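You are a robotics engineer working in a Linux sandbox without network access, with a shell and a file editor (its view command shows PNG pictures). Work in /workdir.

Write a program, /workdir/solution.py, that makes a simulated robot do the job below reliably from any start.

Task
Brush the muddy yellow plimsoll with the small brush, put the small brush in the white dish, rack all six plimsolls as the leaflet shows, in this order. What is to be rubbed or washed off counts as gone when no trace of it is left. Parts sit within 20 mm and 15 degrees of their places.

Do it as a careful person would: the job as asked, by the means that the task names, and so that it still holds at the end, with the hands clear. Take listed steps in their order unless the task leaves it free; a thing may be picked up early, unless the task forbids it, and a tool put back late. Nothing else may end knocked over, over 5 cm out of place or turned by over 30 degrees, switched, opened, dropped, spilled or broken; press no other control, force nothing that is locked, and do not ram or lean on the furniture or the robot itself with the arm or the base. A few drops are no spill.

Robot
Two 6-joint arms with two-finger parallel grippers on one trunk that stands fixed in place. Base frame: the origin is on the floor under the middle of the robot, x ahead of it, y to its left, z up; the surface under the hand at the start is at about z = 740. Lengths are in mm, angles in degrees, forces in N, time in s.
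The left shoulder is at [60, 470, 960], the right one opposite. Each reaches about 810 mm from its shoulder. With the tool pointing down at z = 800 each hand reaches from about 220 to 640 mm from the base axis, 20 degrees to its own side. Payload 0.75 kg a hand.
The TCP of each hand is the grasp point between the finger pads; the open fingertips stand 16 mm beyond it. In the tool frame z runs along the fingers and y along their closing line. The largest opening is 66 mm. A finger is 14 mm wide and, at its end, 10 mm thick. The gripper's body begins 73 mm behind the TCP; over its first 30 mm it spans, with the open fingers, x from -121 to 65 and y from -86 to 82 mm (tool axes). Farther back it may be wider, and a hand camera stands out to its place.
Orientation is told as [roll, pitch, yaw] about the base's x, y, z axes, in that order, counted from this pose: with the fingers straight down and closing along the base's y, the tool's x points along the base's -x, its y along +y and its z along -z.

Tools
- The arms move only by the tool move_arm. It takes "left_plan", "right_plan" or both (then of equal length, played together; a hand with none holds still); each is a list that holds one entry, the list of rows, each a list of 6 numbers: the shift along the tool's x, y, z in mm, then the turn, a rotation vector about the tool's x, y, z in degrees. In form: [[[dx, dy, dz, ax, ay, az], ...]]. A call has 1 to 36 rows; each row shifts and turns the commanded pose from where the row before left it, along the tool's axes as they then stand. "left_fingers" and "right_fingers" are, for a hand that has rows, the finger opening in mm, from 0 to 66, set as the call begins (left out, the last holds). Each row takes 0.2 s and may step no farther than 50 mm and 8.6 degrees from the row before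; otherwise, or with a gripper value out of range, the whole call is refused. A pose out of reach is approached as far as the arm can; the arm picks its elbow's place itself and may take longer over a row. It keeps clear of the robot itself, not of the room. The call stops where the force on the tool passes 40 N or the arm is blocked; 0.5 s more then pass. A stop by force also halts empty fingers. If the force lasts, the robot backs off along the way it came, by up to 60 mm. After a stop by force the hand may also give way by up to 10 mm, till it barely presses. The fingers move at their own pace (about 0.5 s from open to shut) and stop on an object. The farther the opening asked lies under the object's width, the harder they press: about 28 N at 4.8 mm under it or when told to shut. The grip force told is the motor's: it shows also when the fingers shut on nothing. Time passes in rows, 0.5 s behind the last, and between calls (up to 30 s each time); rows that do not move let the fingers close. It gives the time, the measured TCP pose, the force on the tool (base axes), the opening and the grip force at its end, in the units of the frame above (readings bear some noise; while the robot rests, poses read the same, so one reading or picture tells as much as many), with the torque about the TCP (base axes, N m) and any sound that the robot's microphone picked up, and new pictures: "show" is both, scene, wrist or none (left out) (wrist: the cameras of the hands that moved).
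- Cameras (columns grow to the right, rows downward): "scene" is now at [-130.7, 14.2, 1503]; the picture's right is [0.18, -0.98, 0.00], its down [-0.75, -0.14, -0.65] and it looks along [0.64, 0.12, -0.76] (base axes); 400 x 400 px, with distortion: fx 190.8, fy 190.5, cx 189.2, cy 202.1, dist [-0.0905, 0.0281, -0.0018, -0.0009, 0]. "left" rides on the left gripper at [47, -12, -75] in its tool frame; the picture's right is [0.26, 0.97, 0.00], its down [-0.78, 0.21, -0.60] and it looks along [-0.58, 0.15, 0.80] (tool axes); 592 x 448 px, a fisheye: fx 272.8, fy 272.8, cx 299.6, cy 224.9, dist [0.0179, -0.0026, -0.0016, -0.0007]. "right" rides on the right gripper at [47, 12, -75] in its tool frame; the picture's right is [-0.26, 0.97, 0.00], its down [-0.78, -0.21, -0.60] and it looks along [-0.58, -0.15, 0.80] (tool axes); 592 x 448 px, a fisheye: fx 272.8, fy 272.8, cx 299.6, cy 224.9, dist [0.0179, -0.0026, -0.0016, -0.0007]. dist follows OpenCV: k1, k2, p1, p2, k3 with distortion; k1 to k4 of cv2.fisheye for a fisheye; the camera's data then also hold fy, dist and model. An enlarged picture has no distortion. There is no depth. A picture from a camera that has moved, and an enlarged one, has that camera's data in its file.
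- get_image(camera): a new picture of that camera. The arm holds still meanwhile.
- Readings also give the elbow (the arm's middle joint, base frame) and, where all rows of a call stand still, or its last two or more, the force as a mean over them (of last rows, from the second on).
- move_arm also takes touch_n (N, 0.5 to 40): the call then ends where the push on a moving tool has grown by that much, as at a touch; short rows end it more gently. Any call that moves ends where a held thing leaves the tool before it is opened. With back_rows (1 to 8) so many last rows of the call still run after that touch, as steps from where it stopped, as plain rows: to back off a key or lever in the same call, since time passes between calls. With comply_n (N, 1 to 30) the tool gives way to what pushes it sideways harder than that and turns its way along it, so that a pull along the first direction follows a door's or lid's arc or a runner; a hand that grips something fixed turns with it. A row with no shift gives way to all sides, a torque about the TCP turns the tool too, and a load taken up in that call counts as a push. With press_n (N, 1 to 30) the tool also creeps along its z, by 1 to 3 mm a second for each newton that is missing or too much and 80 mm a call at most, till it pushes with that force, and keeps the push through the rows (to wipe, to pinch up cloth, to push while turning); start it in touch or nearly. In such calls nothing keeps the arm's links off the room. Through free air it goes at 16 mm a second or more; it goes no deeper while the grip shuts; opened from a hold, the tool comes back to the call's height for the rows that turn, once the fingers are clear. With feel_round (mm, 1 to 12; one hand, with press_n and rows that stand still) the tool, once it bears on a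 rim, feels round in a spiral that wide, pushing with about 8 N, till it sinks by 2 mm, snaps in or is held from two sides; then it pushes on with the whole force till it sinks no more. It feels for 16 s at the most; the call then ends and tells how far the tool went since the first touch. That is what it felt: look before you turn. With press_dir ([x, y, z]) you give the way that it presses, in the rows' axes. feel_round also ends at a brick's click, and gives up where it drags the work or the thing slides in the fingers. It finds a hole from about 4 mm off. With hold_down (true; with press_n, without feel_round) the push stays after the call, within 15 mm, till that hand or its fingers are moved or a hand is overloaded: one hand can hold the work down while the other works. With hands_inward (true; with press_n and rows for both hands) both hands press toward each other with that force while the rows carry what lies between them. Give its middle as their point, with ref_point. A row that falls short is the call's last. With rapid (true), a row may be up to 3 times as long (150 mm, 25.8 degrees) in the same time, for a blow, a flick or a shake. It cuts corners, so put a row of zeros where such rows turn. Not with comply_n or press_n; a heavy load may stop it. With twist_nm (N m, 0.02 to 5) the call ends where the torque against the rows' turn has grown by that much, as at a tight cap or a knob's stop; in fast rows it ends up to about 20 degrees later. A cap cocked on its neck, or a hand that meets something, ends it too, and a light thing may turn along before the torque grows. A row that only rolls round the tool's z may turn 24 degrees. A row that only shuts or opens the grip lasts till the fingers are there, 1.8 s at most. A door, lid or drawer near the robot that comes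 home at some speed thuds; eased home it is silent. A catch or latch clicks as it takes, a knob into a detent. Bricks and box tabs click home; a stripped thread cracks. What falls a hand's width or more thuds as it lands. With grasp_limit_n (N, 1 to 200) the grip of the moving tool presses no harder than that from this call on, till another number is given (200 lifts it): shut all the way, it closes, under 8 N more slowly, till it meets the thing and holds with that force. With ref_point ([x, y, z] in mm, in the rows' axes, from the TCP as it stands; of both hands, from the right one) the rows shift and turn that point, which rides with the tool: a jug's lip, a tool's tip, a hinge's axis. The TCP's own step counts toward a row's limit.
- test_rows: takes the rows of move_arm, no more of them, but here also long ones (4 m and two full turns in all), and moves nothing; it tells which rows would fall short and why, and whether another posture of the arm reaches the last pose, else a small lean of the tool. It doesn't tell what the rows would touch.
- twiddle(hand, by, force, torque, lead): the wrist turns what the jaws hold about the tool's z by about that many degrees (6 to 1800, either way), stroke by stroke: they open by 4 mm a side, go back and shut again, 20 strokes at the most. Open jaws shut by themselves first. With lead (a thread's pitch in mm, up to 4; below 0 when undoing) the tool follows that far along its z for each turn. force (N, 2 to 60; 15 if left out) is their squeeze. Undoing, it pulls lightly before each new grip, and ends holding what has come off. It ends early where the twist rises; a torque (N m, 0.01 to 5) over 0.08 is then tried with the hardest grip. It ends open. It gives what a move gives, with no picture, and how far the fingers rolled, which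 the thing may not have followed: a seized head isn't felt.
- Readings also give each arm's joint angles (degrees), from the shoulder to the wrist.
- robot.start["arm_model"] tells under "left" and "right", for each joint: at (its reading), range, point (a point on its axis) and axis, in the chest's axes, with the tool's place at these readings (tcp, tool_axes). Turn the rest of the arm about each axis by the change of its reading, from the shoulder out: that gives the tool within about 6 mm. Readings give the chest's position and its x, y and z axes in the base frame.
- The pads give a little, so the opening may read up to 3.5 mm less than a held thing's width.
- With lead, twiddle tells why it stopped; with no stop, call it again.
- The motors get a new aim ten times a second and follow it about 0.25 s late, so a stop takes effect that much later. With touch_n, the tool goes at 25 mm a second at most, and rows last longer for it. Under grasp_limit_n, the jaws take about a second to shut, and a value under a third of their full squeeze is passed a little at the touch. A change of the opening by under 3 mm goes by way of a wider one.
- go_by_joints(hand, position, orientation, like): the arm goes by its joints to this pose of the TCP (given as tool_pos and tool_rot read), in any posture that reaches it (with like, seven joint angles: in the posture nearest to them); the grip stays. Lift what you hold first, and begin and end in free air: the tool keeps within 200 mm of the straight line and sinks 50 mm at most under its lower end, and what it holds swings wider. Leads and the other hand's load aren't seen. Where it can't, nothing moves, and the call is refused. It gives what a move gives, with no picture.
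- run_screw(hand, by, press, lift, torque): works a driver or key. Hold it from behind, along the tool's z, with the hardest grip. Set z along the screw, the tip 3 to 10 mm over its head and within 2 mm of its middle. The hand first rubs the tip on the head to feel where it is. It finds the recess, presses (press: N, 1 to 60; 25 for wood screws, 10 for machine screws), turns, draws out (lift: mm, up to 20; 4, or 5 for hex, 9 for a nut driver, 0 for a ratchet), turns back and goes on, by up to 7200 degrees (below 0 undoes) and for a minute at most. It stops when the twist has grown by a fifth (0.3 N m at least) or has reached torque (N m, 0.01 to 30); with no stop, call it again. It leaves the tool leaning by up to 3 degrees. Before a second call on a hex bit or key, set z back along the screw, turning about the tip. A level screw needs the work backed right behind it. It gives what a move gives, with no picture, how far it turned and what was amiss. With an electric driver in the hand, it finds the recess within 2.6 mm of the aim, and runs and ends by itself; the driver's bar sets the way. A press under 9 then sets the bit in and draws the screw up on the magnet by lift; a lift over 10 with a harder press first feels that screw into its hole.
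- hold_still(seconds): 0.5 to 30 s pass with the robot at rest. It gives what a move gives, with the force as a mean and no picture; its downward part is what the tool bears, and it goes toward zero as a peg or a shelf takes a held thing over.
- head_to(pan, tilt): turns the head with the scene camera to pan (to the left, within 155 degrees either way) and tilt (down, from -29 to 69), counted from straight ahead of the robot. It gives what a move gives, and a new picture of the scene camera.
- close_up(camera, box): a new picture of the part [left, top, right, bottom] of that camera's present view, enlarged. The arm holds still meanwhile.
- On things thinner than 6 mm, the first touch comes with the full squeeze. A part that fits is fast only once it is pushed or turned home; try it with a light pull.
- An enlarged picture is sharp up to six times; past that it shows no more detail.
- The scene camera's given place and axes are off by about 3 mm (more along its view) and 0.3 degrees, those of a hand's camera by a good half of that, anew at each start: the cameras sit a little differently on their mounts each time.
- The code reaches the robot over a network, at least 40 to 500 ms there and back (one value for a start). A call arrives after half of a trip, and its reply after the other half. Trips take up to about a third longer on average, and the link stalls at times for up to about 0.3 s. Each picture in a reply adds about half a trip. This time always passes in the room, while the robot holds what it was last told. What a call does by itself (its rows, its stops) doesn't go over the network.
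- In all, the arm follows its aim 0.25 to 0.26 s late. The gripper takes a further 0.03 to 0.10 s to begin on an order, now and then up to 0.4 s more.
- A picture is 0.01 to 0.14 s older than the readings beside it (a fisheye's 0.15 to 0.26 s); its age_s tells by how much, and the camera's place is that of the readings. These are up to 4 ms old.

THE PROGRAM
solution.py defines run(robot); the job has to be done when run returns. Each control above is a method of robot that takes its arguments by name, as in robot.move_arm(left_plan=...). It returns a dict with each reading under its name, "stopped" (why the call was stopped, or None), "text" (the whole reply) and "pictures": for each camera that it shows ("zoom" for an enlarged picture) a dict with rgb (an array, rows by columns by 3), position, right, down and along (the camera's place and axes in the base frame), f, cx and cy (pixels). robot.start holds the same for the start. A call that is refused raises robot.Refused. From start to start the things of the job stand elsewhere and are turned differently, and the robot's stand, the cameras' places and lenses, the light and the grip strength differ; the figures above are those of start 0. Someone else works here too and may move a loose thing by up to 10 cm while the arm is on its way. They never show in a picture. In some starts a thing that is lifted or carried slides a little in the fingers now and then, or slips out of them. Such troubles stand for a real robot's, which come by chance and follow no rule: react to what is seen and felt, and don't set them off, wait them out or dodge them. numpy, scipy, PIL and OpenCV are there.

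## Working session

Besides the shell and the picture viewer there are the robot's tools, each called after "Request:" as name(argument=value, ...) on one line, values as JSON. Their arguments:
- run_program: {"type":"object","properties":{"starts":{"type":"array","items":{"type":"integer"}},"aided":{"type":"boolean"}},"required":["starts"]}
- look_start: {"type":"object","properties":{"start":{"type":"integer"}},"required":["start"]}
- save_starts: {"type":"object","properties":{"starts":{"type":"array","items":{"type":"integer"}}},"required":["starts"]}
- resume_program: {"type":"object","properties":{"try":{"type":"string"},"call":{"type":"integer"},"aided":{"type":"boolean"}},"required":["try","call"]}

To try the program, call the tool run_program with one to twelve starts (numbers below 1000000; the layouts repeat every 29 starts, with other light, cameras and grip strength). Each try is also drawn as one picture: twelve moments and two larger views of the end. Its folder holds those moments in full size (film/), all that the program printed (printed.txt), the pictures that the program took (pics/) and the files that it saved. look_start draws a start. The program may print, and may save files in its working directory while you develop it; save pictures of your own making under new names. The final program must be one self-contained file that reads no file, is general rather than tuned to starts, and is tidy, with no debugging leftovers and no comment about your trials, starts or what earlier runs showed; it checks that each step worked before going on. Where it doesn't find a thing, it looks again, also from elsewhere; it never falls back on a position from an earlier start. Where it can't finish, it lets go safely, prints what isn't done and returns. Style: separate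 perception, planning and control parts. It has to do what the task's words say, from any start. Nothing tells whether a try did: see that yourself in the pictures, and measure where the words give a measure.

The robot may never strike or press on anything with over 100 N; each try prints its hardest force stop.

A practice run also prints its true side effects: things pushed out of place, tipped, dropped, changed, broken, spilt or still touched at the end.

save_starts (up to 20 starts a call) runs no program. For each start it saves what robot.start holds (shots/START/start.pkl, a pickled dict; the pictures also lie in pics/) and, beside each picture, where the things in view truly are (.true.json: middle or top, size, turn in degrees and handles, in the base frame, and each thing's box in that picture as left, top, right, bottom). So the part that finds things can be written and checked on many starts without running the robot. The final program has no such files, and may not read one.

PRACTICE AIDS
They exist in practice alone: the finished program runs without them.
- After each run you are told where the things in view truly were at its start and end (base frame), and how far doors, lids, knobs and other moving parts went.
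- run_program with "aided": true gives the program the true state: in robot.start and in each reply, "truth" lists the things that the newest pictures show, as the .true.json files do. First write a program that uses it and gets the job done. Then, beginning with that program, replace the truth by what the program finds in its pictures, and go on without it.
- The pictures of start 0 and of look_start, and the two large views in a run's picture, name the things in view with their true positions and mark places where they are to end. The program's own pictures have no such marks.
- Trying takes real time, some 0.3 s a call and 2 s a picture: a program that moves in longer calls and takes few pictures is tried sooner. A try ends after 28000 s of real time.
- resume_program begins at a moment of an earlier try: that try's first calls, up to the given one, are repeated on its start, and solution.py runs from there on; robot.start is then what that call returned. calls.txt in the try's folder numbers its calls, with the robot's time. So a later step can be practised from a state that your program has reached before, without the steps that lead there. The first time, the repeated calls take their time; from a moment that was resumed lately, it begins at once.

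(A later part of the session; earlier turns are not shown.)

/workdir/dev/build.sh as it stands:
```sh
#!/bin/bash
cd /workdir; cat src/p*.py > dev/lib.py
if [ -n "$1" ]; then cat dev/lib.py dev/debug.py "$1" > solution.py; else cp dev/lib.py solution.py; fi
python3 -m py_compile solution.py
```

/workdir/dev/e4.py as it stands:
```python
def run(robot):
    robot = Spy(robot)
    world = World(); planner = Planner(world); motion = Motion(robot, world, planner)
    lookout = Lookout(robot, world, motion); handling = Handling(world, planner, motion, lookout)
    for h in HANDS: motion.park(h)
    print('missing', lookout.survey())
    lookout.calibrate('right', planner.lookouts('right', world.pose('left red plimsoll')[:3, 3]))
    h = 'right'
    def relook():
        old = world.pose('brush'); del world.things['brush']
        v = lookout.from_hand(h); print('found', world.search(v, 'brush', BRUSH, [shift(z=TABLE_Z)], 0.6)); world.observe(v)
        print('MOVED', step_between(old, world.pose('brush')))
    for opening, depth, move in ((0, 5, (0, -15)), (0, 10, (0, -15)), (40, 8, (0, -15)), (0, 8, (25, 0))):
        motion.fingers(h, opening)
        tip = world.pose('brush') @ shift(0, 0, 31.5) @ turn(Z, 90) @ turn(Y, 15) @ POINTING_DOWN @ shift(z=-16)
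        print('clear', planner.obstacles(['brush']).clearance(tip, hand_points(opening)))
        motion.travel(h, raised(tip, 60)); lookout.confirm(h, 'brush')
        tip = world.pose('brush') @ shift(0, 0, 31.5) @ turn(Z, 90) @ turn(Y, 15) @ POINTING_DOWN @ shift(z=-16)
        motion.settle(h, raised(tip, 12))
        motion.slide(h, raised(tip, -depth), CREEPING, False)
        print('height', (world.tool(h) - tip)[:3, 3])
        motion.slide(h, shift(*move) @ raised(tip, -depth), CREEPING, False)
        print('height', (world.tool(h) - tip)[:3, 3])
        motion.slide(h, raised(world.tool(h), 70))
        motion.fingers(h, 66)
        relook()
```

Request:
run_program(starts=[0], aided=true)

```text
start 0: the program crashed; ended at 68 s after 19 calls; force stops 0; side effects: none; picture: runs/015_start0/film.png
truly, at the start (base frame, mm): small brush middle [523.0, -98.0, 756.0], turned 12.0 degrees; muddy yellow plimsoll middle [358.0, 151.0, 763.0], turned -169.0 degrees; dish top [439.0, -258.0, 744.0], turned -53.0 degrees; left red plimsoll middle [359.0, -121.0, 763.0], turned 8.0 degrees; right red plimsoll middle [359.0, 399.0, 763.0], turned -173.0 degrees; right yellow plimsoll middle [365.0, 254.0, 763.0], turned 171.0 degrees; left blue plimsoll middle [334.0, 25.0, 763.0], turned 171.0 degrees; right blue plimsoll middle [394.0, 552.0, 763.0], turned 3.0 degrees; white dish middle [439.0, -258.0, 748.0], turned -53.0 degrees
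truly, at the end (base frame, mm): small brush middle [523.0, -98.0, 756.0], turned 12.0 degrees; muddy yellow plimsoll middle [358.0, 151.0, 763.0], turned -169.0 degrees; dish top [439.0, -258.0, 744.0], turned -53.0 degrees; left red plimsoll middle [359.0, -121.0, 763.0], turned 8.0 degrees; right red plimsoll middle [359.0, 399.0, 763.0], turned -173.0 degrees; right yellow plimsoll middle [365.0, 254.0, 763.0], turned 171.0 degrees; left blue plimsoll middle [334.0, 25.0, 763.0], turned 171.0 degrees; right blue plimsoll middle [394.0, 552.0, 763.0], turned 3.0 degrees; white dish middle [439.0, -258.0, 748.0], turned -53.0 degrees
cene dish:94/94 lrp:99/99 brush:40/44
  obs 2 scene rack:70/74 rrp:102/110 ryp:63/72 rbp:78/90
  obs 3 scene rack:26/26 dish:55/55 lrp:98/99 lbp:67/70 brush:36/40
  obs 4 scene rack:113/115 rrp:78/84 lyp:101/107 ryp:100/108
  obs 5 scene rack:24/24 rrp:102/110 rbp:93/101
  obs 6 scene rack:63/63 lrp:39/39 lyp:101/107 lbp:98/105 brush:23/23
  obs 7 scene rack:67/67 dish:42/42 lrp:71/71 lbp:64/66 brush:59/59
missing []
  #13 t50 right rows 18 pos [315.9, -173.0, 958.8] F [-4.7, -6.3, -1.3] w 65.9 g 0.1 
     miss [ 0.3 -0.2 -1.2] q [49.  9. 98.  0. 73. -0.] run [ 74.6  37.  -15.    0.1 -22.3  25.3] lag [ 0.2  -0.39 -0.68 -0.05 -0.28  0.43]
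  #14 t51 right rows 1 pos [316.0, -172.8, 958.9] F [-5.4, -5.7, -0.4] w 65.9 g 0.1 
  obs 8 right rack:158/160 leaflet:8/14 dish:76/76 lrp:87/87 lbp:36/36 brush:60/60
  #15 t56 right rows 11 pos [316.6, -166.3, 926.6] F [-0.6, -0.7, 3.2] w 65.9 g 0.0 
     miss [-1.3  1.2 -0.3] q [ 49.  12. 101.   1.  67. -51.] run [  0.    2.5   3.    0.6  -6.3 -51.2] lag [ 0.04 -0.35  0.07 -0.01 -0.26 -0.19]
  #16 t57 right rows 1 pos [316.5, -166.4, 926.4] F [0.1, -0.3, 2.7] w 65.9 g 0.0 
  obs 9 right rack:92/101 dish:64/64 lrp:87/91 rrp:72/95 lyp:75/98 ryp:61/86 lbp:93/101 rbp:70/84 brush:52/52
  #17 t63 right rows 18 pos [318.7, -164.3, 926.4] F [-0.8, -0.9, 0.6] w 65.9 g 0.1 
     miss [0.8 0.9 0.2] q [ 50.  12. 101.   0.  66.  49.] run [  0.2   0.2  -0.2  -0.4  -0.2 100.4] lag [ 0.   -0.33 -0.64  0.13  0.    0.25]
  #18 t64 right rows 1 pos [318.8, -164.2, 926.4] F [-1.2, -0.3, -0.3] w 65.9 g 0.0 
  obs 10 right leaflet:7/12 dish:67/67 lrp:61/61 lyp:12/12 lbp:54/61 brush:36/36
  #19 t67 right rows 4 pos [318.4, -164.0, 925.4] F [-3.2, -3.7, -1.0] w 0.0 g 22.2 
clear 0.8749751139061459
Traceback (most recent call last):
  File "solution.py", line 1345, in run
    motion.travel(h, raised(tip, 60)); lookout.confirm(h, 'brush')
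    ~~~~~~~~~~~~~^^^^^^^^^^^^^^^^^^^^
  File "solution.py", line 1111, in travel
    self.follow(hand, self.planner.route(hand, tool, self.arms[hand].opening), BRISK)
                      ~~~~~~~~~~~~~~~~~~^^^^^^^^^^^^^^^^^^^^^^^^^^^^^^^^^^^^^
  File "solution.py", line 975, in route
    raise Trouble(f"the {hand} hand can't reach that far")
<run_path>.Trouble: the right hand can't reach that far
```

```bash
cd /workdir; sed -n '/^clear/,$p' runs/015_start0/printed.txt | grep -v miss | cut -c1-130 | head -130
```

```text
clear 0.8749751139061459
Traceback (most recent call last):
  File "solution.py", line 1345, in run
    motion.travel(h, raised(tip, 60)); lookout.confirm(h, 'brush')
    ~~~~~~~~~~~~~^^^^^^^^^^^^^^^^^^^^
  File "solution.py", line 1111, in travel
    self.follow(hand, self.planner.route(hand, tool, self.arms[hand].opening), BRISK)
                      ~~~~~~~~~~~~~~~~~~^^^^^^^^^^^^^^^^^^^^^^^^^^^^^^^^^^^^^
  File "solution.py", line 975, in route
    raise Trouble(f"the {hand} hand can't reach that far")
<run_path>.Trouble: the right hand can't reach that far
```

```bash
cd /workdir; sed -i 's/turn(Y, 15)/turn(Y, -20)/g' dev/e4.py; dev/build.sh dev/e4.py
```

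```text
(no output)
```

Request:
run_program(starts=[0], aided=true)

```text
start 0: the program ran to its end; ended at 158 s after 54 calls; force stops 0; side effects: none; picture: runs/016_start0/film.png
truly, at the start (base frame, mm): small brush middle [523.0, -98.0, 756.0], turned 12.0 degrees; muddy yellow plimsoll middle [358.0, 151.0, 763.0], turned -169.0 degrees; dish top [439.0, -258.0, 744.0], turned -53.0 degrees; left red plimsoll middle [359.0, -121.0, 763.0], turned 8.0 degrees; right red plimsoll middle [359.0, 399.0, 763.0], turned -173.0 degrees; right yellow plimsoll middle [365.0, 254.0, 763.0], turned 171.0 degrees; left blue plimsoll middle [334.0, 25.0, 763.0], turned 171.0 degrees; right blue plimsoll middle [394.0, 552.0, 763.0], turned 3.0 degrees; white dish middle [439.0, -258.0, 748.0], turned -53.0 degrees
truly, at the end (base frame, mm): small brush middle [538.0, -92.0, 756.0], turned 11.0 degrees; muddy yellow plimsoll middle [358.0, 151.0, 763.0], turned -169.0 degrees; dish top [439.0, -258.0, 744.0], turned -53.0 degrees; left red plimsoll middle [359.0, -121.0, 763.0], turned 8.0 degrees; right red plimsoll middle [359.0, 399.0, 763.0], turned -173.0 degrees; right yellow plimsoll middle [365.0, 254.0, 763.0], turned 171.0 degrees; left blue plimsoll middle [334.0, 25.0, 763.0], turned 171.0 degrees; right blue plimsoll middle [394.0, 552.0, 763.0], turned 3.0 degrees; white dish middle [439.0, -258.0, 748.0], turned -53.0 degrees; plimsoll leaflet middle [781.0, 137.0, 873.0], turned -97.0 degrees
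4]
  #42 t128 right rows 14 pos [527.4, -111.6, 791.4] F [13.9, 6.8, 1.9] w 39.8 g 0.0 
     miss [ 3.9  3.  12. ] q [ 31.  54.  58.  22.  61. -81.] run [-1.2 -0.9  3.9  0.4 -1.6 -2.5] lag [-0.16 -1.27 -0.17 -0.34  0.16 -0.11]
height [  3.9 -12.    3.9]
  #43 t131 right rows 11 pos [526.8, -111.9, 858.9] F [0.8, 0.4, -5.1] w 40.0 g 0.2 
     miss [-0.5 -0.8 -2.6] q [ 31.  48.  55.  21.  69. -78.] run [ 0.  -5.5 -3.3 -1.4  8.3  3.5] lag [-0.14 -2.61 -0.59  0.01 -0.09  0.24]
  #44 t133 right rows 4 pos [528.4, -111.8, 862.7] F [13.4, 8.0, -2.4] w 66.1 g 0.1 
  #45 t134 right rows 1 pos [528.5, -111.8, 863.0] F [12.9, 7.5, -1.5] w 66.1 g 0.0 
found True
  obs 16 right rack:157/164 lrp:48/59 rrp:56/79 lyp:7/25 ryp:28/43 rbp:34/56 brush:59/60
MOVED [-0.5  0.5  0.1  0.   0.   0.2]
  #46 t139 right rows 4 pos [528.9, -111.8, 864.3] F [3.2, 2.2, -3.2] w 0.0 g 19.8 
clear 21.626527381986364
  #47 t141 right rows 6 pos [522.8, -98.6, 846.2] F [-13.8, -7.9, -0.1] w 0.0 g 19.6 
     miss [ 0.   0.1 -1.3] q [ 32.  51.  52.  20.  70. -76.] run [ 1.4  3.3 -3.2 -0.2  1.5  1.3] lag [ 0.02 -0.57 -0.69  0.03  0.19  0.03]
  #48 t142 right rows 1 pos [522.8, -98.5, 846.3] F [-12.9, -8.8, -0.5] w 0.0 g 19.4 
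  obs 17 right lrp:45/53 lbp:39/63 brush:59/60
  #49 t145 right rows 8 pos [523.4, -98.7, 800.6] F [1.4, 0.0, 3.4] w 0.0 g 19.3 
     miss [0.5 0.2 1.4] q [ 32.  55.  54.  21.  64. -79.] run [-0.   3.7  2.2  0.8 -5.4 -2.3] lag [-0.01 -0.28 -0.44  0.14  0.14 -0.13]
  #50 t148 right rows 9 pos [525.2, -96.5, 789.8] F [-3.0, -1.7, 12.6] w 0.0 g 19.6 
     miss [ 2.2  2.6 10.6] q [ 32.  56.  54.  22.  63. -79.] run [-0.   2.1 -0.   0.4 -1.8 -0.9] lag [-0.04  0.6  -0.47 -0.12  0.06 -0.33]
height [2.2 2.6 2.5]
  #51 t151 right rows 12 pos [545.6, -90.4, 789.8] F [-15.5, -7.7, 11.3] w 0.0 g 19.8 
     miss [-2.3  8.5 10.6] q [ 32.  62.  41.  21.  69. -78.] run [ -1.3   7.4 -12.8  -1.1   6.6   0.9] lag [-0.83  0.31 -0.26 -0.61 -0.19 -0.14]
height [22.7  8.5  2.5]
  #52 t155 right rows 12 pos [549.6, -96.3, 860.2] F [-0.3, 0.9, -5.6] w 0.0 g 19.1 
     miss [ 4.1 -6.4  0.3] q [ 31.  58.  37.  20.  78. -75.] run [ 0.  -4.3 -5.1 -0.9  8.8  3.3] lag [-0.15 -2.24 -1.23  0.02  0.35  0.34]
  #53 t157 right rows 4 pos [551.6, -95.3, 868.1] F [6.4, 4.2, -0.6] w 65.7 g 0.0 
  #54 t158 right rows 1 pos [551.7, -95.3, 868.3] F [7.1, 4.4, -1.2] w 65.7 g 0.1 
found True
  obs 18 right rack:152/163 lrp:38/45 rrp:40/57 lyp:2/16 ryp:12/28 rbp:36/54 brush:58/60
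MOVED [15.4 -0.7  0.1  0.1 -0.  -0.5]
```

```bash
cd /workdir; sed -n '/^clear/,$p' runs/016_start0/printed.txt | grep -v miss | cut -c1-130 | head -130
```

```text
clear 26.59015631476194
  #20 t70 right rows 19 pos [520.4, -102.5, 849.5] F [-13.5, -8.3, 0.4] w 0.0 g 21.9 
  #21 t72 right rows 1 pos [520.5, -102.5, 849.6] F [-12.6, -7.4, -0.4] w 0.0 g 21.9 
  obs 11 right lrp:46/55 lbp:40/63 brush:58/60
  #22 t75 right rows 8 pos [522.7, -104.3, 798.9] F [-2.3, -1.4, 2.2] w 0.0 g 21.8 
  #23 t78 right rows 8 pos [524.4, -102.8, 789.8] F [-12.0, -7.2, 10.7] w 0.0 g 21.7 
height [1.1 0.8 1.8]
  #24 t81 right rows 12 pos [527.0, -115.1, 790.7] F [12.1, 8.3, 1.8] w 0.0 g 22.5 
height [  3.5 -11.4   2.7]
  #25 t84 right rows 11 pos [526.8, -115.4, 857.0] F [1.7, 1.2, -4.4] w 0.0 g 21.8 
  #26 t86 right rows 4 pos [527.7, -115.1, 860.9] F [11.6, 7.6, -2.9] w 65.9 g 0.0 
  #27 t87 right rows 1 pos [527.8, -115.2, 861.2] F [11.3, 5.6, -2.0] w 65.9 g 0.1 
found True
  obs 12 right rack:161/163 lrp:56/66 rrp:55/78 lyp:8/27 ryp:23/43 rbp:35/58 brush:59/60
MOVED [-0.2  1.6 -0.  -0.1 -0.2 -0. ]
  #28 t91 right rows 4 pos [529.1, -114.8, 863.4] F [12.1, 6.8, -2.3] w 0.1 g 19.0 
clear 24.884072868210808
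  #29 t93 right rows 5 pos [521.4, -101.9, 847.2] F [-11.5, -7.9, 1.2] w 0.1 g 19.1 
  #30 t94 right rows 1 pos [521.6, -101.7, 847.2] F [-10.4, -7.2, 1.1] w 0.1 g 19.6 
  obs 13 right lrp:46/55 lbp:40/64 brush:60/60
  #31 t98 right rows 8 pos [522.8, -101.3, 800.4] F [1.2, 0.2, 2.5] w 0.1 g 19.0 
  #32 t100 right rows 9 pos [525.0, -99.3, 789.5] F [-3.5, -4.1, 15.6] w 0.1 g 19.7 
height [1.7 3.  1.9]
  #33 t104 right rows 15 pos [526.5, -111.2, 791.6] F [3.5, 4.0, 3.1] w 0.1 g 19.5 
height [ 3.1 -8.9  4. ]
  #34 t108 right rows 11 pos [529.4, -115.1, 860.9] F [5.5, 4.0, -4.8] w 0.1 g 19.5 
  #35 t110 right rows 4 pos [530.4, -115.2, 864.1] F [1.8, 1.1, -3.6] w 65.9 g 0.0 
  #36 t111 right rows 1 pos [530.5, -115.1, 864.6] F [2.8, 2.7, -3.8] w 65.9 g 0.1 
found True
  obs 14 right rack:158/164 lrp:52/63 rrp:56/78 lyp:7/25 ryp:22/41 rbp:33/56 brush:58/60
MOVED [ 0.6  2.8  0.1  0.1 -0.   0. ]
  #37 t115 right rows 4 pos [531.5, -114.7, 865.9] F [11.7, 6.9, -1.0] w 40.1 g 0.1 
clear 18.009185365334133
  #38 t117 right rows 6 pos [523.0, -98.7, 845.2] F [-14.1, -9.0, 0.7] w 40.1 g 0.1 
  #39 t118 right rows 1 pos [523.1, -98.6, 845.2] F [-12.3, -8.7, 0.3] w 40.1 g 0.0 
  obs 15 right rack:130/137 lrp:45/53 rrp:14/29 ryp:11/18 rbp:17/25 brush:56/60
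  #40 t122 right rows 8 pos [522.9, -98.7, 799.8] F [-0.7, -1.8, 2.6] w 40.1 g 0.0 
  #41 t125 right rows 9 pos [525.8, -98.5, 789.9] F [-1.1, -2.1, 13.2] w 40.8 g 2.1 
height [2.4 1.  2.4]
  #42 t128 right rows 14 pos [527.4, -111.6, 791.4] F [13.9, 6.8, 1.9] w 39.8 g 0.0 
height [  3.9 -12.    3.9]
  #43 t131 right rows 11 pos [526.8, -111.9, 858.9] F [0.8, 0.4, -5.1] w 40.0 g 0.2 
  #44 t133 right rows 4 pos [528.4, -111.8, 862.7] F [13.4, 8.0, -2.4] w 66.1 g 0.1 
  #45 t134 right rows 1 pos [528.5, -111.8, 863.0] F [12.9, 7.5, -1.5] w 66.1 g 0.0 
found True
  obs 16 right rack:157/164 lrp:48/59 rrp:56/79 lyp:7/25 ryp:28/43 rbp:34/56 brush:59/60
MOVED [-0.5  0.5  0.1  0.   0.   0.2]
  #46 t139 right rows 4 pos [528.9, -111.8, 864.3] F [3.2, 2.2, -3.2] w 0.0 g 19.8 
clear 21.626527381986364
  #47 t141 right rows 6 pos [522.8, -98.6, 846.2] F [-13.8, -7.9, -0.1] w 0.0 g 19.6 
  #48 t142 right rows 1 pos [522.8, -98.5, 846.3] F [-12.9, -8.8, -0.5] w 0.0 g 19.4 
  obs 17 right lrp:45/53 lbp:39/63 brush:59/60
  #49 t145 right rows 8 pos [523.4, -98.7, 800.6] F [1.4, 0.0, 3.4] w 0.0 g 19.3 
  #50 t148 right rows 9 pos [525.2, -96.5, 789.8] F [-3.0, -1.7, 12.6] w 0.0 g 19.6 
height [2.2 2.6 2.5]
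  #51 t151 right rows 12 pos [545.6, -90.4, 789.8] F [-15.5, -7.7, 11.3] w 0.0 g 19.8 
height [22.7  8.5  2.5]
  #52 t155 right rows 12 pos [549.6, -96.3, 860.2] F [-0.3, 0.9, -5.6] w 0.0 g 19.1 
  #53 t157 right rows 4 pos [551.6, -95.3, 868.1] F [6.4, 4.2, -0.6] w 65.7 g 0.0 
  #54 t158 right rows 1 pos [551.7, -95.3, 868.3] F [7.1, 4.4, -1.2] w 65.7 g 0.1 
found True
  obs 18 right rack:152/163 lrp:38/45 rrp:40/57 lyp:2/16 ryp:12/28 rbp:36/54 brush:58/60
MOVED [15.4 -0.7  0.1  0.1 -0.  -0.5]
```

```bash
cd /workdir && ls -la . src dev runs && wc -l src/*.py && cat dev/build.sh
```

```text
.:
total 100
drwxr-xr-x  9 agent agent  4096 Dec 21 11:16 .
drwxr-xr-x 22 root  root   4096 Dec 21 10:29 ..
drwxr-xr-x  2 agent agent  4096 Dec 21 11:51 __pycache__
drwxr-xr-x  2 agent agent  4096 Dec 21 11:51 dev
drwxr-xr-x  2 agent agent  4096 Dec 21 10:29 pics
drwxr-xr-x 18 agent agent  4096 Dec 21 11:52 runs
drwxr-xr-x 31 agent agent  4096 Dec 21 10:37 shots
-rw-r--r--  1 agent agent 65322 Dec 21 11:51 solution.py
drwxr-xr-x  2 agent agent  4096 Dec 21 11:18 src
drwxr-xr-x  3 agent agent  4096 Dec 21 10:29 start0

dev:
total 5232
drwxr-xr-x 2 agent agent    4096 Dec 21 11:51 .
drwxr-xr-x 9 agent agent    4096 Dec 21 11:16 ..
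-rw-r--r-- 1 agent agent    2872 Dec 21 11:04 armfit.py
-rw-r--r-- 1 agent agent  421122 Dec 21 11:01 ba.pkl
-rw-r--r-- 1 agent agent    7414 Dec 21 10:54 ba.py
-rw-r--r-- 1 agent agent    3025 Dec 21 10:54 ba_run.py
-rw-r--r-- 1 agent agent    2124 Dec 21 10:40 base.py
-rwxr-xr-x 1 agent agent     190 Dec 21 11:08 build.sh
-rw-r--r-- 1 agent agent    3299 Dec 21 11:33 debug.py
-rw-r--r-- 1 agent agent    1877 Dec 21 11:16 e1.py
-rw-r--r-- 1 agent agent    1317 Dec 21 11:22 e2.py
-rw-r--r-- 1 agent agent    2420 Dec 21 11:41 e3.py
-rw-r--r-- 1 agent agent    1597 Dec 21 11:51 e4.py
-rw-r--r-- 1 agent agent     624 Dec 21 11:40 harness.py
-rw-r--r-- 1 agent agent    1153 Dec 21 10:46 kin.py
-rw-r--r-- 1 agent agent   72846 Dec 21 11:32 lags.pkl
-rw-r--r-- 1 agent agent     774 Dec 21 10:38 lay.py
-rw-r--r-- 1 agent agent   47419 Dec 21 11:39 layouts.pkl
-rw-r--r-- 1 agent agent   60426 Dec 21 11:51 lib.py
-rw-r--r-- 1 agent agent 1803567 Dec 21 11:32 m.png
-rw-r--r-- 1 agent agent  899122 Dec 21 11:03 m2.png
-rw-r--r-- 1 agent agent  265344 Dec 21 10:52 mask_left.npy
-rw-r--r-- 1 agent agent  265344 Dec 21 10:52 mask_right.npy
-rw-r--r-- 1 agent agent     589 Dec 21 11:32 sheet.py
-rw-r--r-- 1 agent agent    2598 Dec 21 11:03 slab.py
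-rw-r--r-- 1 agent agent    1137 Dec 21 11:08 t1.py
-rw-r--r-- 1 agent agent    1614 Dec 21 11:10 t2.py
-rw-r--r-- 1 agent agent    1740 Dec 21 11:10 t3.py
-rw-r--r-- 1 agent agent    1736 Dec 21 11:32 t4.py
-rw-r--r-- 1 agent agent    1606 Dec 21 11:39 t5.py
-rw-r--r-- 1 agent agent     679 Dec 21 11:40 t6.py
-rw-r--r-- 1 agent agent 1405922 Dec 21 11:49 toe_ref.png
-rw-r--r-- 1 agent agent    1152 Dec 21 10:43 util.py

runs:
total 72
drwxr-xr-x 18 agent agent 4096 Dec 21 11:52 .
drwxr-xr-x  9 agent agent 4096 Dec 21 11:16 ..
drwxr-xr-x  3 agent agent 4096 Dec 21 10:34 002_start1
drwxr-xr-x  4 agent agent 4096 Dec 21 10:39 004_start1
drwxr-xr-x  4 agent agent 4096 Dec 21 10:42 005_start1
drwxr-xr-x  4 agent agent 4096 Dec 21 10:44 006_start1
drwxr-xr-x  4 agent agent 4096 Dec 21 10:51 007_start1
drwxr-xr-x  4 agent agent 4096 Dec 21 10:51 007_start3
drwxr-xr-x  4 agent agent 4096 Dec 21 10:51 007_start8
drwxr-xr-x  4 agent agent 4096 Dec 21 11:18 008_start1
drwxr-xr-x  4 agent agent 4096 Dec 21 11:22 009_start1
drwxr-xr-x  4 agent agent 4096 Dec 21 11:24 010_start1
drwxr-xr-x  4 agent agent 4096 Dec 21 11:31 011_start1
drwxr-xr-x  4 agent agent 4096 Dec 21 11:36 012_start12
drwxr-xr-x  4 agent agent 4096 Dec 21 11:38 013_start11
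drwxr-xr-x  4 agent agent 4096 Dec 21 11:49 014_start2
drwxr-xr-x  4 agent agent 4096 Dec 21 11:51 015_start0
drwxr-xr-x  4 agent agent 4096 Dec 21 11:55 016_start0

src:
total 76
drwxr-xr-x 2 agent agent  4096 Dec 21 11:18 .
drwxr-xr-x 9 agent agent  4096 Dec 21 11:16 ..
-rw-r--r-- 1 agent agent  7391 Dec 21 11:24 p1_geometry.py
-rw-r--r-- 1 agent agent 10581 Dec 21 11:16 p2_shapes.py
-rw-r--r-- 1 agent agent 20577 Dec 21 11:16 p3_perception.py
-rw-r--r-- 1 agent agent 10295 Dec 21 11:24 p4_planning.py
-rw-r--r-- 1 agent agent 11582 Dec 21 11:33 p5_control.py
  208 src/p1_geometry.py
  196 src/p2_shapes.py
  399 src/p3_perception.py
  212 src/p4_planning.py
  249 src/p5_control.py
 1264 total
#!/bin/bash
cd /workdir; cat src/p*.py > dev/lib.py
if [ -n "$1" ]; then cat dev/lib.py dev/debug.py "$1" > solution.py; else cp dev/lib.py solution.py; fi
python3 -m py_compile solution.py
```

```bash
cd /workdir && cat src/p1_geometry.py src/p2_shapes.py
```

```text
"""Brush the muddy plimsoll, put the brush in the dish, rack the six plimsolls.

The file has five parts:
  geometry    frames, the arm's kinematics and the shapes of the things
  perception  fits those shapes to pictures, and calibrates the arms by doing so
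  planning    chooses grasps, stopping places, paths and brush strokes
  control     moves the arms and checks each step
  the job     the steps of the task, in their order
Lengths are in mm, angles in degrees; a pose is a 4 x 4 matrix.
"""
import itertools
from dataclasses import dataclass

import cv2
import numpy as np
from scipy.interpolate import PchipInterpolator
from scipy.spatial import ConvexHull
from scipy.spatial.transform import Rotation


class Trouble(Exception):
    """A step did not work; the message says what was seen or felt."""


# =============================================================================
# Geometry: frames
# =============================================================================

X, Y, Z = 0, 1, 2
TABLE_Z = 740.0
HANDS = ("left", "right")


def other(hand):
    return HANDS[1 - HANDS.index(hand)]


def unit(v):
    return v / (np.linalg.norm(v, axis=-1, keepdims=True) + 1e-12)


def shift(x=0.0, y=0.0, z=0.0):
    pose = np.eye(4)
    pose[:3, 3] = x, y, z
    return pose


def turn(axis, degrees):
    c, s = np.cos(np.radians(degrees)), np.sin(np.radians(degrees))
    i, j = (axis + 1) % 3, (axis + 2) % 3
    pose = np.eye(4)
    pose[i, i], pose[i, j], pose[j, i], pose[j, j] = c, -s, s, c
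    return pose


def flat(x, y, z, yaw):
    return shift(x, y, z) @ turn(Z, yaw)


def inverse(pose):
    out = np.eye(4)
    out[:3, :3] = pose[:3, :3].T
    out[:3, 3] = -pose[:3, :3].T @ pose[:3, 3]
    return out


def carry(pose, points):
    """The points of a frame, told in its parent frame."""
    return np.asarray(points, float) @ pose[:3, :3].T + pose[:3, 3]


def nudge(pose, step):
    """The pose shifted by step[:3] and turned about its origin by step[3:], in the parent's axes."""
    out = pose.copy()
    out[:3, :3] = cv2.Rodrigues(np.radians(step[3:]))[0] @ pose[:3, :3]
    out[:3, 3] += step[:3]
    return out


def step_between(a, b):
    """The shift and rotation vector that lead from pose a to pose b, in a's axes."""
    between = inverse(a) @ b
    return np.r_[between[:3, 3], Rotation.from_matrix(between[:3, :3]).as_rotvec(degrees=True)]


def gap(a, b):
    """How far apart two poses are, in mm and in degrees."""
    step = step_between(a, b)
    return np.linalg.norm(step[:3]), np.linalg.norm(step[3:])


def blend(a, b, part):
    return a @ nudge(np.eye(4), step_between(a, b) * part)


def yaw_of(pose):
    return np.degrees(np.arctan2(pose[Y, X], pose[X, X]))


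def tilt_of(pose):
    return np.degrees(np.arccos(np.clip(pose[Z, Z], -1, 1)))


def grid(xs, ys, zs):
    return np.array(list(itertools.product(xs, ys, zs)), float)


class Solid:
    """The convex hull of some points."""

    def __init__(self, points):
        hull = ConvexHull(points)
        self.corners = hull.points[hull.vertices]
        self.faces = np.unique(hull.equations.round(3), axis=0)
        self.triangles = hull.points[hull.simplices]
        self.middle = (self.corners.min(0) + self.corners.max(0)) / 2
        self.radius = np.linalg.norm(self.corners - self.middle, axis=1).max()

    def distance(self, points):
        """A lower bound of each point's distance; negative inside."""
        return (points @ self.faces[:, :3].T + self.faces[:, 3]).max(-1)

    def hides(self, eye, points):
        """Whether the solid lies between the eye and each point."""
        height = self.faces[:, :3] @ eye + self.faces[:, 3]
        slope = (points - eye) @ self.faces[:, :3].T
        part = -height / np.where(slope == 0, 1e-9, slope)
        enter = np.where(slope < 0, part, 0).max(1)
        leave = np.where(slope >= 0, part, 0.99).min(1)
        return enter < np.minimum(leave, 0.99)

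    def skin(self, spacing):
        """Points on the surface, about so far apart."""
        points = []
        for a, b, c in self.triangles:
            n = int(max(np.linalg.norm(e) for e in (a - b, b - c, c - a)) / spacing) + 1
            points += [a + (b - a) * i / n + (c - a) * j / n
                       for i in range(n + 1) for j in range(n + 1 - i)]
        points = np.array(points)
        first = np.unique((points / spacing).round(), axis=0, return_index=True)[1]
        return np.vstack([self.corners, points[first]])


def box(xs, ys, zs):
    return Solid(grid(xs, ys, zs))


# =============================================================================
# Geometry: the arms
# =============================================================================

SHOULDER = {"left": shift(60, 470, 960), "right": shift(60, -470, 960)}
MIRROR = {"left": -1.0, "right": 1.0}
UPPER_ARM, FOREARM, WRIST_TO_TCP, ELBOW_OFFSET = 305.8, 300.0, 199.8, 11.23
POINTING_DOWN = turn(Y, 180)
FULLY_OPEN = 66.0


def arm_frames(hand, joints):
    """The poses of the upper arm, the forearm and the tool at these six joint angles."""
    m = MIRROR[hand]
    upper = SHOULDER[hand] @ turn(Z, m * joints[0]) @ turn(Y, joints[1] + ELBOW_OFFSET)
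    fore = upper @ shift(z=UPPER_ARM) @ turn(Y, joints[2] - ELBOW_OFFSET)
    wrist = fore @ shift(z=FOREARM) @ turn(Z, m * joints[3]) @ turn(Y, joints[4])
    return upper, fore, wrist @ turn(Z, m * joints[5]) @ shift(z=WRIST_TO_TCP)


def tool_at(hand, joints):
    return arm_frames(hand, joints)[2]


def joints_for(hand, tool):
    """The elbow-up joint angles that give this tool pose, or None beyond reach."""
    wrist = tool[:3, 3] - tool[:3, Z] * WRIST_TO_TCP - SHOULDER[hand][:3, 3]
    far = np.linalg.norm(wrist)
    bend = (far ** 2 - UPPER_ARM ** 2 - FOREARM ** 2) / (2 * UPPER_ARM * FOREARM)
    if abs(bend) > 1:
        return None
    rise = np.arccos((UPPER_ARM ** 2 + far ** 2 - FOREARM ** 2) / (2 * UPPER_ARM * far))
    swing, upper, bend = np.degrees([np.arctan2(wrist[Y], wrist[X]),
                                     np.arccos(wrist[Z] / far) - rise, np.arccos(bend)])
    rest = (turn(Z, swing) @ turn(Y, upper + bend)).T[:3, :3] @ tool[:3, :3]
    roll, pitch, spin = np.degrees([np.arctan2(rest[Y, Z], rest[X, Z]),
                                    np.arccos(np.clip(rest[Z, Z], -1, 1)),
                                    np.arctan2(rest[Z, Y], -rest[Z, X])])
    m = MIRROR[hand]
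    return np.array([m * swing, upper - ELBOW_OFFSET, bend + ELBOW_OFFSET, m * roll, pitch, m * spin])


FINGER_CORNERS = np.array([(x, y, z) for x, z, thick in (
    (10, 16, 6), (-4, 16, 6), (28, -42, 25), (30, -70, 27), (-26, -52, 23), (-24, -70, 27))
    for y in (0, thick)], float)
FINGERS = {side: Solid(FINGER_CORNERS * (1, side, 1)) for side in (1, -1)}
HAND_BODY = (box((-40, 32), (-86, 86), (-125, -70)), box((-121, -30), (-26, 26), (-125, -66)),
             box((30, 66), (-26, 26), (-110, -68)), box((-35, 35), (-35, 35), (-235, -125)))
ARM_LINK = box((-40, 40), (-40, 40), (-30, 330))
FINGER_SKIN = {side: solid.skin(7) for side, solid in FINGERS.items()}
BODY_SKIN = np.vstack([solid.skin(22) for solid in HAND_BODY])


def finger_solids(tool, opening):
    return [(tool @ shift(y=side * opening / 2), solid) for side, solid in FINGERS.items()]


def finger_points(opening):
    return np.vstack([skin + (0, side * opening / 2, 0) for side, skin in FINGER_SKIN.items()])


# =============================================================================
# Geometry: the things
#
# Each shape has its origin on the surface that it stands on, and gives
#   solids   convex parts, for clearance and for what hides what
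#   marks    (tint, weight, points): the tints expected on it and around it
#   edges()  (tint, points, outward, along): where a tint ends, seen from an eye
# What is carried also gives its skin, its width between the fingers, and
#   holds    (cost, point): where the TCP may take it
# =============================================================================

def skyline(points, normals, eye, axes=(0, 1)):
    """The places where a gridded surface turns away from the eye."""
    facing = (normals * unit(eye - points)).sum(-1)
    both, found = np.concatenate([points, normals], -1), []
    for axis in axes:
        f, b = np.moveaxis(facing, axis, 0), np.moveaxis(both, axis, 0)
        turns = f[:-1] * f[1:] < 0
        part = (f[:-1][turns] / (f[:-1][turns] - f[1:][turns]))[:, None]
        found.append(b[:-1][turns] * (1 - part) + b[1:][turns] * part)
    found = np.vstack(found)
    return found[:, :3], found[:, 3:], np.cross(found[:, 3:], eye - found[:, :3])


def oval(half_x, half_y, z, count=20):
    angle = np.linspace(0, 2 * np.pi, count, endpoint=False)
    ring = np.c_[np.cos(angle), np.sin(angle)]
    return np.c_[np.sign(ring) * np.abs(ring) ** 0.6 * (half_x, half_y), np.full(count, z)]


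class Plimsoll:
    """Toe towards +x; side is 1 for a left shoe and -1 for a right one."""

    # x, inner y, outer y, top of the sole, top of the upper, lean, and two fullness exponents
    SECTIONS = np.array([
        [-73.6, -1.7, 4.2, 15.4, 42.7, -0.5, 0.51, 0.81],
        [-71.6, -9.3, 11.0, 15.4, 45.4, -0.3, 0.47, 0.83],
        [-66.0, -15.4, 16.7, 15.0, 45.1, 0.0, 0.41, 0.84],
        [-56.0, -19.0, 20.2, 14.0, 42.9, -0.1, 0.41, 0.81],
        [-42.0, -18.6, 20.8, 13.2, 41.2, -0.7, 0.45, 0.74],
        [-26.0, -16.4, 21.1, 12.8, 45.8, -2.0, 0.56, 0.74],
        [-12.0, -15.4, 21.8, 12.8, 43.3, -1.5, 0.61, 0.69],
        [2.0, -18.3, 24.0, 13.0, 34.6, -0.4, 0.67, 0.55],
        [18.0, -23.2, 25.8, 12.6, 33.7, -0.6, 0.72, 0.60],
        [34.0, -25.4, 24.8, 12.2, 32.3, -0.2, 0.77, 0.69],
        [46.0, -26.1, 22.9, 12.3, 30.1, -0.2, 0.80, 0.74],
        [55.6, -24.7, 18.7, 12.4, 26.4, 0.1, 0.82, 0.75],
        [64.0, -20.5, 13.0, 12.6, 23.5, 0.0, 0.85, 0.75],
        [71.0, -14.0, 6.0, 13.0, 19.5, 0.0, 0.85, 0.75],
        [75.0, -6.0, -2.0, 13.0, 14.5, 0.0, 0.85, 0.75]])
    CANVAS_END = 11
    yaws = np.arange(-180, 180, 10)
    width = 39.0

    def __init__(self, colour, side):
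        self.colour, self.side = colour, side
        self.canvas, self.normals, lengthwise, across = self.surface(0, self.CANVAS_END, 34, 25)
        self.hems = [(np.s_[:, 0], -across, lengthwise), (np.s_[:, -1], across, lengthwise),
                     (np.s_[-1, :], lengthwise, across)]
        whole = self.surface(0, len(self.SECTIONS) - 1, len(self.SECTIONS), 7)[0]
        self.solids = [Solid(np.vstack([part.reshape(-1, 3), part[:, [0, -1]].reshape(-1, 3) * (1, 1, 0)]))
                       for part in (whole[[0, 2, 3, 5, 6]], whole[[6, 8, 10, 12, 14]])]
        self.skin = np.vstack([solid.skin(14) for solid in self.solids])
        self.holds = [(cost, (x, side * y, 24)) for cost, x, y in ((0, -25, 2.3), (0.2, -38, 1.4), (0.6, -50, 0.8))]
        self.anchor = colour, np.array([25.0, 0, 30])
        self.marks = [(colour, 1.0, self.canvas[2::3, 4:21:4].reshape(-1, 3)),
                      ("white", 0.3, grid((61, 67), np.array([-12, -4, 4]) * side, [22])),
                      (colour, -0.8, oval(90, 42, 25))]

    def surface(self, first, last, rows, columns):
        """Points, normals and both tangents of the upper between two of its sections."""
        loft = PchipInterpolator(np.arange(len(self.SECTIONS)), self.SECTIONS)
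        x, inner, outer, sole, top, lean, a, b = loft(np.linspace(first, last, rows)).T[..., None]
        even = np.linspace(0, np.pi, columns)
        angle = even / 2 + np.pi * (1 - np.cos(even)) / 4
        c, rise = np.cos(angle), np.abs(np.sin(angle)) ** b
        y = (inner + outer) / 2 + (outer - inner) / 2 * np.sign(c) * np.abs(c) ** a + lean * rise
        points = np.stack([x + 0 * y, self.side * y, sole + (top - sole) * rise], -1)
        lengthwise, across = np.gradient(points, axis=(0, 1))
        return points, unit(np.cross(across, lengthwise)) * self.side, lengthwise, across

    def edges(self, eye):
        parts = [skyline(self.canvas, self.normals, eye)]
        facing = (self.normals * unit(eye - self.canvas)).sum(-1)
        for hem, outward, along in self.hems:
            parts.append([a[hem][facing[hem] > 0.1] for a in (self.canvas, outward, along)])
        return [(self.colour, *(np.vstack(a) for a in zip(*parts)))]


class Slab:
    """A block of one tint with rounded corners and edges: the brush's back, the dish's rim."""

    yaws = np.arange(-90, 90, 10)

    def __init__(self, tint, half_x, half_y, corner, low, high, fillet):
        self.tint, self.size = tint, np.array([half_x, half_y, high])
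        centres = np.array([(1, 1), (-1, 1), (-1, -1), (1, -1), (1, 1)]) * (half_x - corner, half_y - corner)
        ring = []
        for k, (a, b) in enumerate(zip(centres, centres[1:])):
            ring += [(*a, 90 * k + angle) for angle in (0, 30, 60, 90)]
            parts = np.linspace(0, 1, int(np.linalg.norm(b - a) / 4))[1:-1]
            ring += [(*(a + (b - a) * part), 90 * k + 90) for part in parts]
        x, y, bearing = np.array(ring).T[..., None]
        bearing, rise = np.radians(bearing), np.radians([-90, -60, -30, -1, 1, 30, 60, 90])
        self.normals = np.stack(np.broadcast_arrays(
            np.cos(bearing) * np.cos(rise), np.sin(bearing) * np.cos(rise), np.sin(rise)), -1)
        self.points = fillet * self.normals + np.stack(np.broadcast_arrays(
            x + (corner - fillet) * np.cos(bearing), y + (corner - fillet) * np.sin(bearing),
            np.where(rise > 0, high - fillet, low + fillet)), -1)
        self.solids = [box((-half_x, half_x), (-half_y, half_y), (0, high))]
        self.skin = self.solids[0].skin(12)
        self.width = 2 * half_y
        self.holds = [(abs(x) / 40, (x, 0, 24)) for x in (0, -15, 15, -30, 30)]
        self.anchor = tint, np.array([0, 0, high])
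        self.marks = [(tint, 1.0, grid(np.linspace(-0.85, 0.85, 11) * half_x,
                                       np.linspace(-0.7, 0.7, 4) * half_y, [high])),
                      (tint, -0.9, oval(half_x + 16, half_y + 14, high, 28))]

    def edges(self, eye):
        return [(self.tint, *skyline(self.points, self.normals, eye, axes=(1,)))]


class Rack:
    """Four bars along y; the front rail, at -x, bears a red, a yellow and a blue strip."""

    BARS_X, BAR_Z, BAR_RADIUS = (-54.4, -16.2, 22.0, 57.4), 58.3, 5.0
    STRIP_X, STRIP_Z, STRIP_HALF = -78.0, (34.7, 56.9), 73.3
    STRIP_Y = {"red": 165.0, "yellow": 0.0, "blue": -165.0}
    HALF_DEPTH, HALF_WIDTH, PAIR_HALF = 74.0, 256.0, 36.5
    TOP = BAR_Z + BAR_RADIUS
    yaws = np.arange(-30, 31, 2)

    def __init__(self):
        self.solids = [box((x - 5, x + 5), (-250, 250), (self.TOP - 10, self.TOP)) for x in self.BARS_X]
        self.solids.append(box((self.STRIP_X, -73), (-250, 250), (33, 59)))
        for side in (-1, 1):
            y = side * self.HALF_WIDTH
            self.solids.append(box((-84, 84), (y - 10, y + 10), (36, 71)))
            self.solids += [box((x - 13, x + 13), (y - 13, y + 13), (0, 36)) for x in (-74, 74)]
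        self.anchor = "yellow", np.array([self.STRIP_X, 0, 46])
        self.marks = [(colour, 1.0, grid([self.STRIP_X], y + np.linspace(-66, 66, 12), [46]))
                      for colour, y in self.STRIP_Y.items()]
        self.marks.append(("steel", 1.0, grid(self.BARS_X, np.linspace(-220, 220, 7), [self.BAR_Z])))

    def edges(self, eye):
        bars = grid(self.BARS_X, np.linspace(-230, 230, 21), [self.BAR_Z])
        out = unit(np.cross(eye - bars, (0, 1, 0)))
        out = np.vstack([out, -out])
        found = [("steel", np.vstack([bars, bars]) + out * self.BAR_RADIUS, out, 0 * out + (0, 1, 0))]
        for colour, y in self.STRIP_Y.items():
            if unit(eye - (self.STRIP_X, y, 46))[X] < -0.15:
                long = grid([self.STRIP_X], y + np.linspace(-66, 66, 10), self.STRIP_Z)
                short = grid([self.STRIP_X], (y - self.STRIP_HALF, y + self.STRIP_HALF), np.linspace(39, 53, 6))
                outward = np.vstack([(long - (0, 0, 46)) * (0, 0, 1), (short - (0, y, 0)) * (0, 1, 0)])
                found.append((colour, np.vstack([long, short]), outward, np.cross(outward, (1, 0, 0))))
        return found

    def place_of(self, shoe):
        """Where the leaflet shows a shoe: over its colour's strip, heel to the front, left shoe at left."""
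        return shift(0, self.STRIP_Y[shoe.colour] + shoe.side * self.PAIR_HALF, self.TOP)


class Leaflet:
    """A card that leans back towards +x from its lower edge."""

    HALF_WIDTH, UP = 210.0, np.array([134.0, 0, 265])
    yaws = np.arange(-24, 25, 4)

    def __init__(self):
        self.solids = [Solid([(x, y, z) for x, z in ((0, 0), (134, 265), (193, 0)) for y in (-210, 210)])]
        self.anchor = "white", self.at([0.96], [-60])[0]
        self.marks = [("white", 1.0, np.vstack([self.at([0.96], np.linspace(-190, 0, 8)),
                                                self.at(np.linspace(0.5, 0.9, 5), (-202, 202))])),
                      ("white", -1.0, np.vstack([self.at([1.05], np.linspace(-190, 190, 8)),
                                                 self.at(np.linspace(0.5, 0.9, 5), (-224, 224))]))]

    def at(self, heights, ys):
        return np.array([self.UP * h + (0, y, 0) for h in heights for y in ys])

    def edges(self, eye):
        top = self.at([1], np.linspace(-200, 200, 20))
        sides = self.at(np.linspace(0.05, 0.95, 14), (-self.HALF_WIDTH, self.HALF_WIDTH))
        outward = np.vstack([0 * top + self.UP, sides * (0, 1, 0)])
        return [("white", np.vstack([top, sides]), outward, np.cross(outward, np.cross(self.UP, (0, 1, 0))))]


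BRUSH = Slab("wood", 52.5, 18.3, 8.4, 16.6, 31.5, 3.5)
DISH = Slab("white", 77.0, 45.5, 17.5, 10.0, 16.8, 1.6)
RACK = Rack()
LEAFLET = Leaflet()
DISH_FLOOR = 4.0
# In the order of the leaflet's steps.
PLIMSOLLS = {f"{word} {colour} plimsoll": Plimsoll(colour, side)
             for colour in ("red", "yellow", "blue") for word, side in (("left", 1), ("right", -1))}
```

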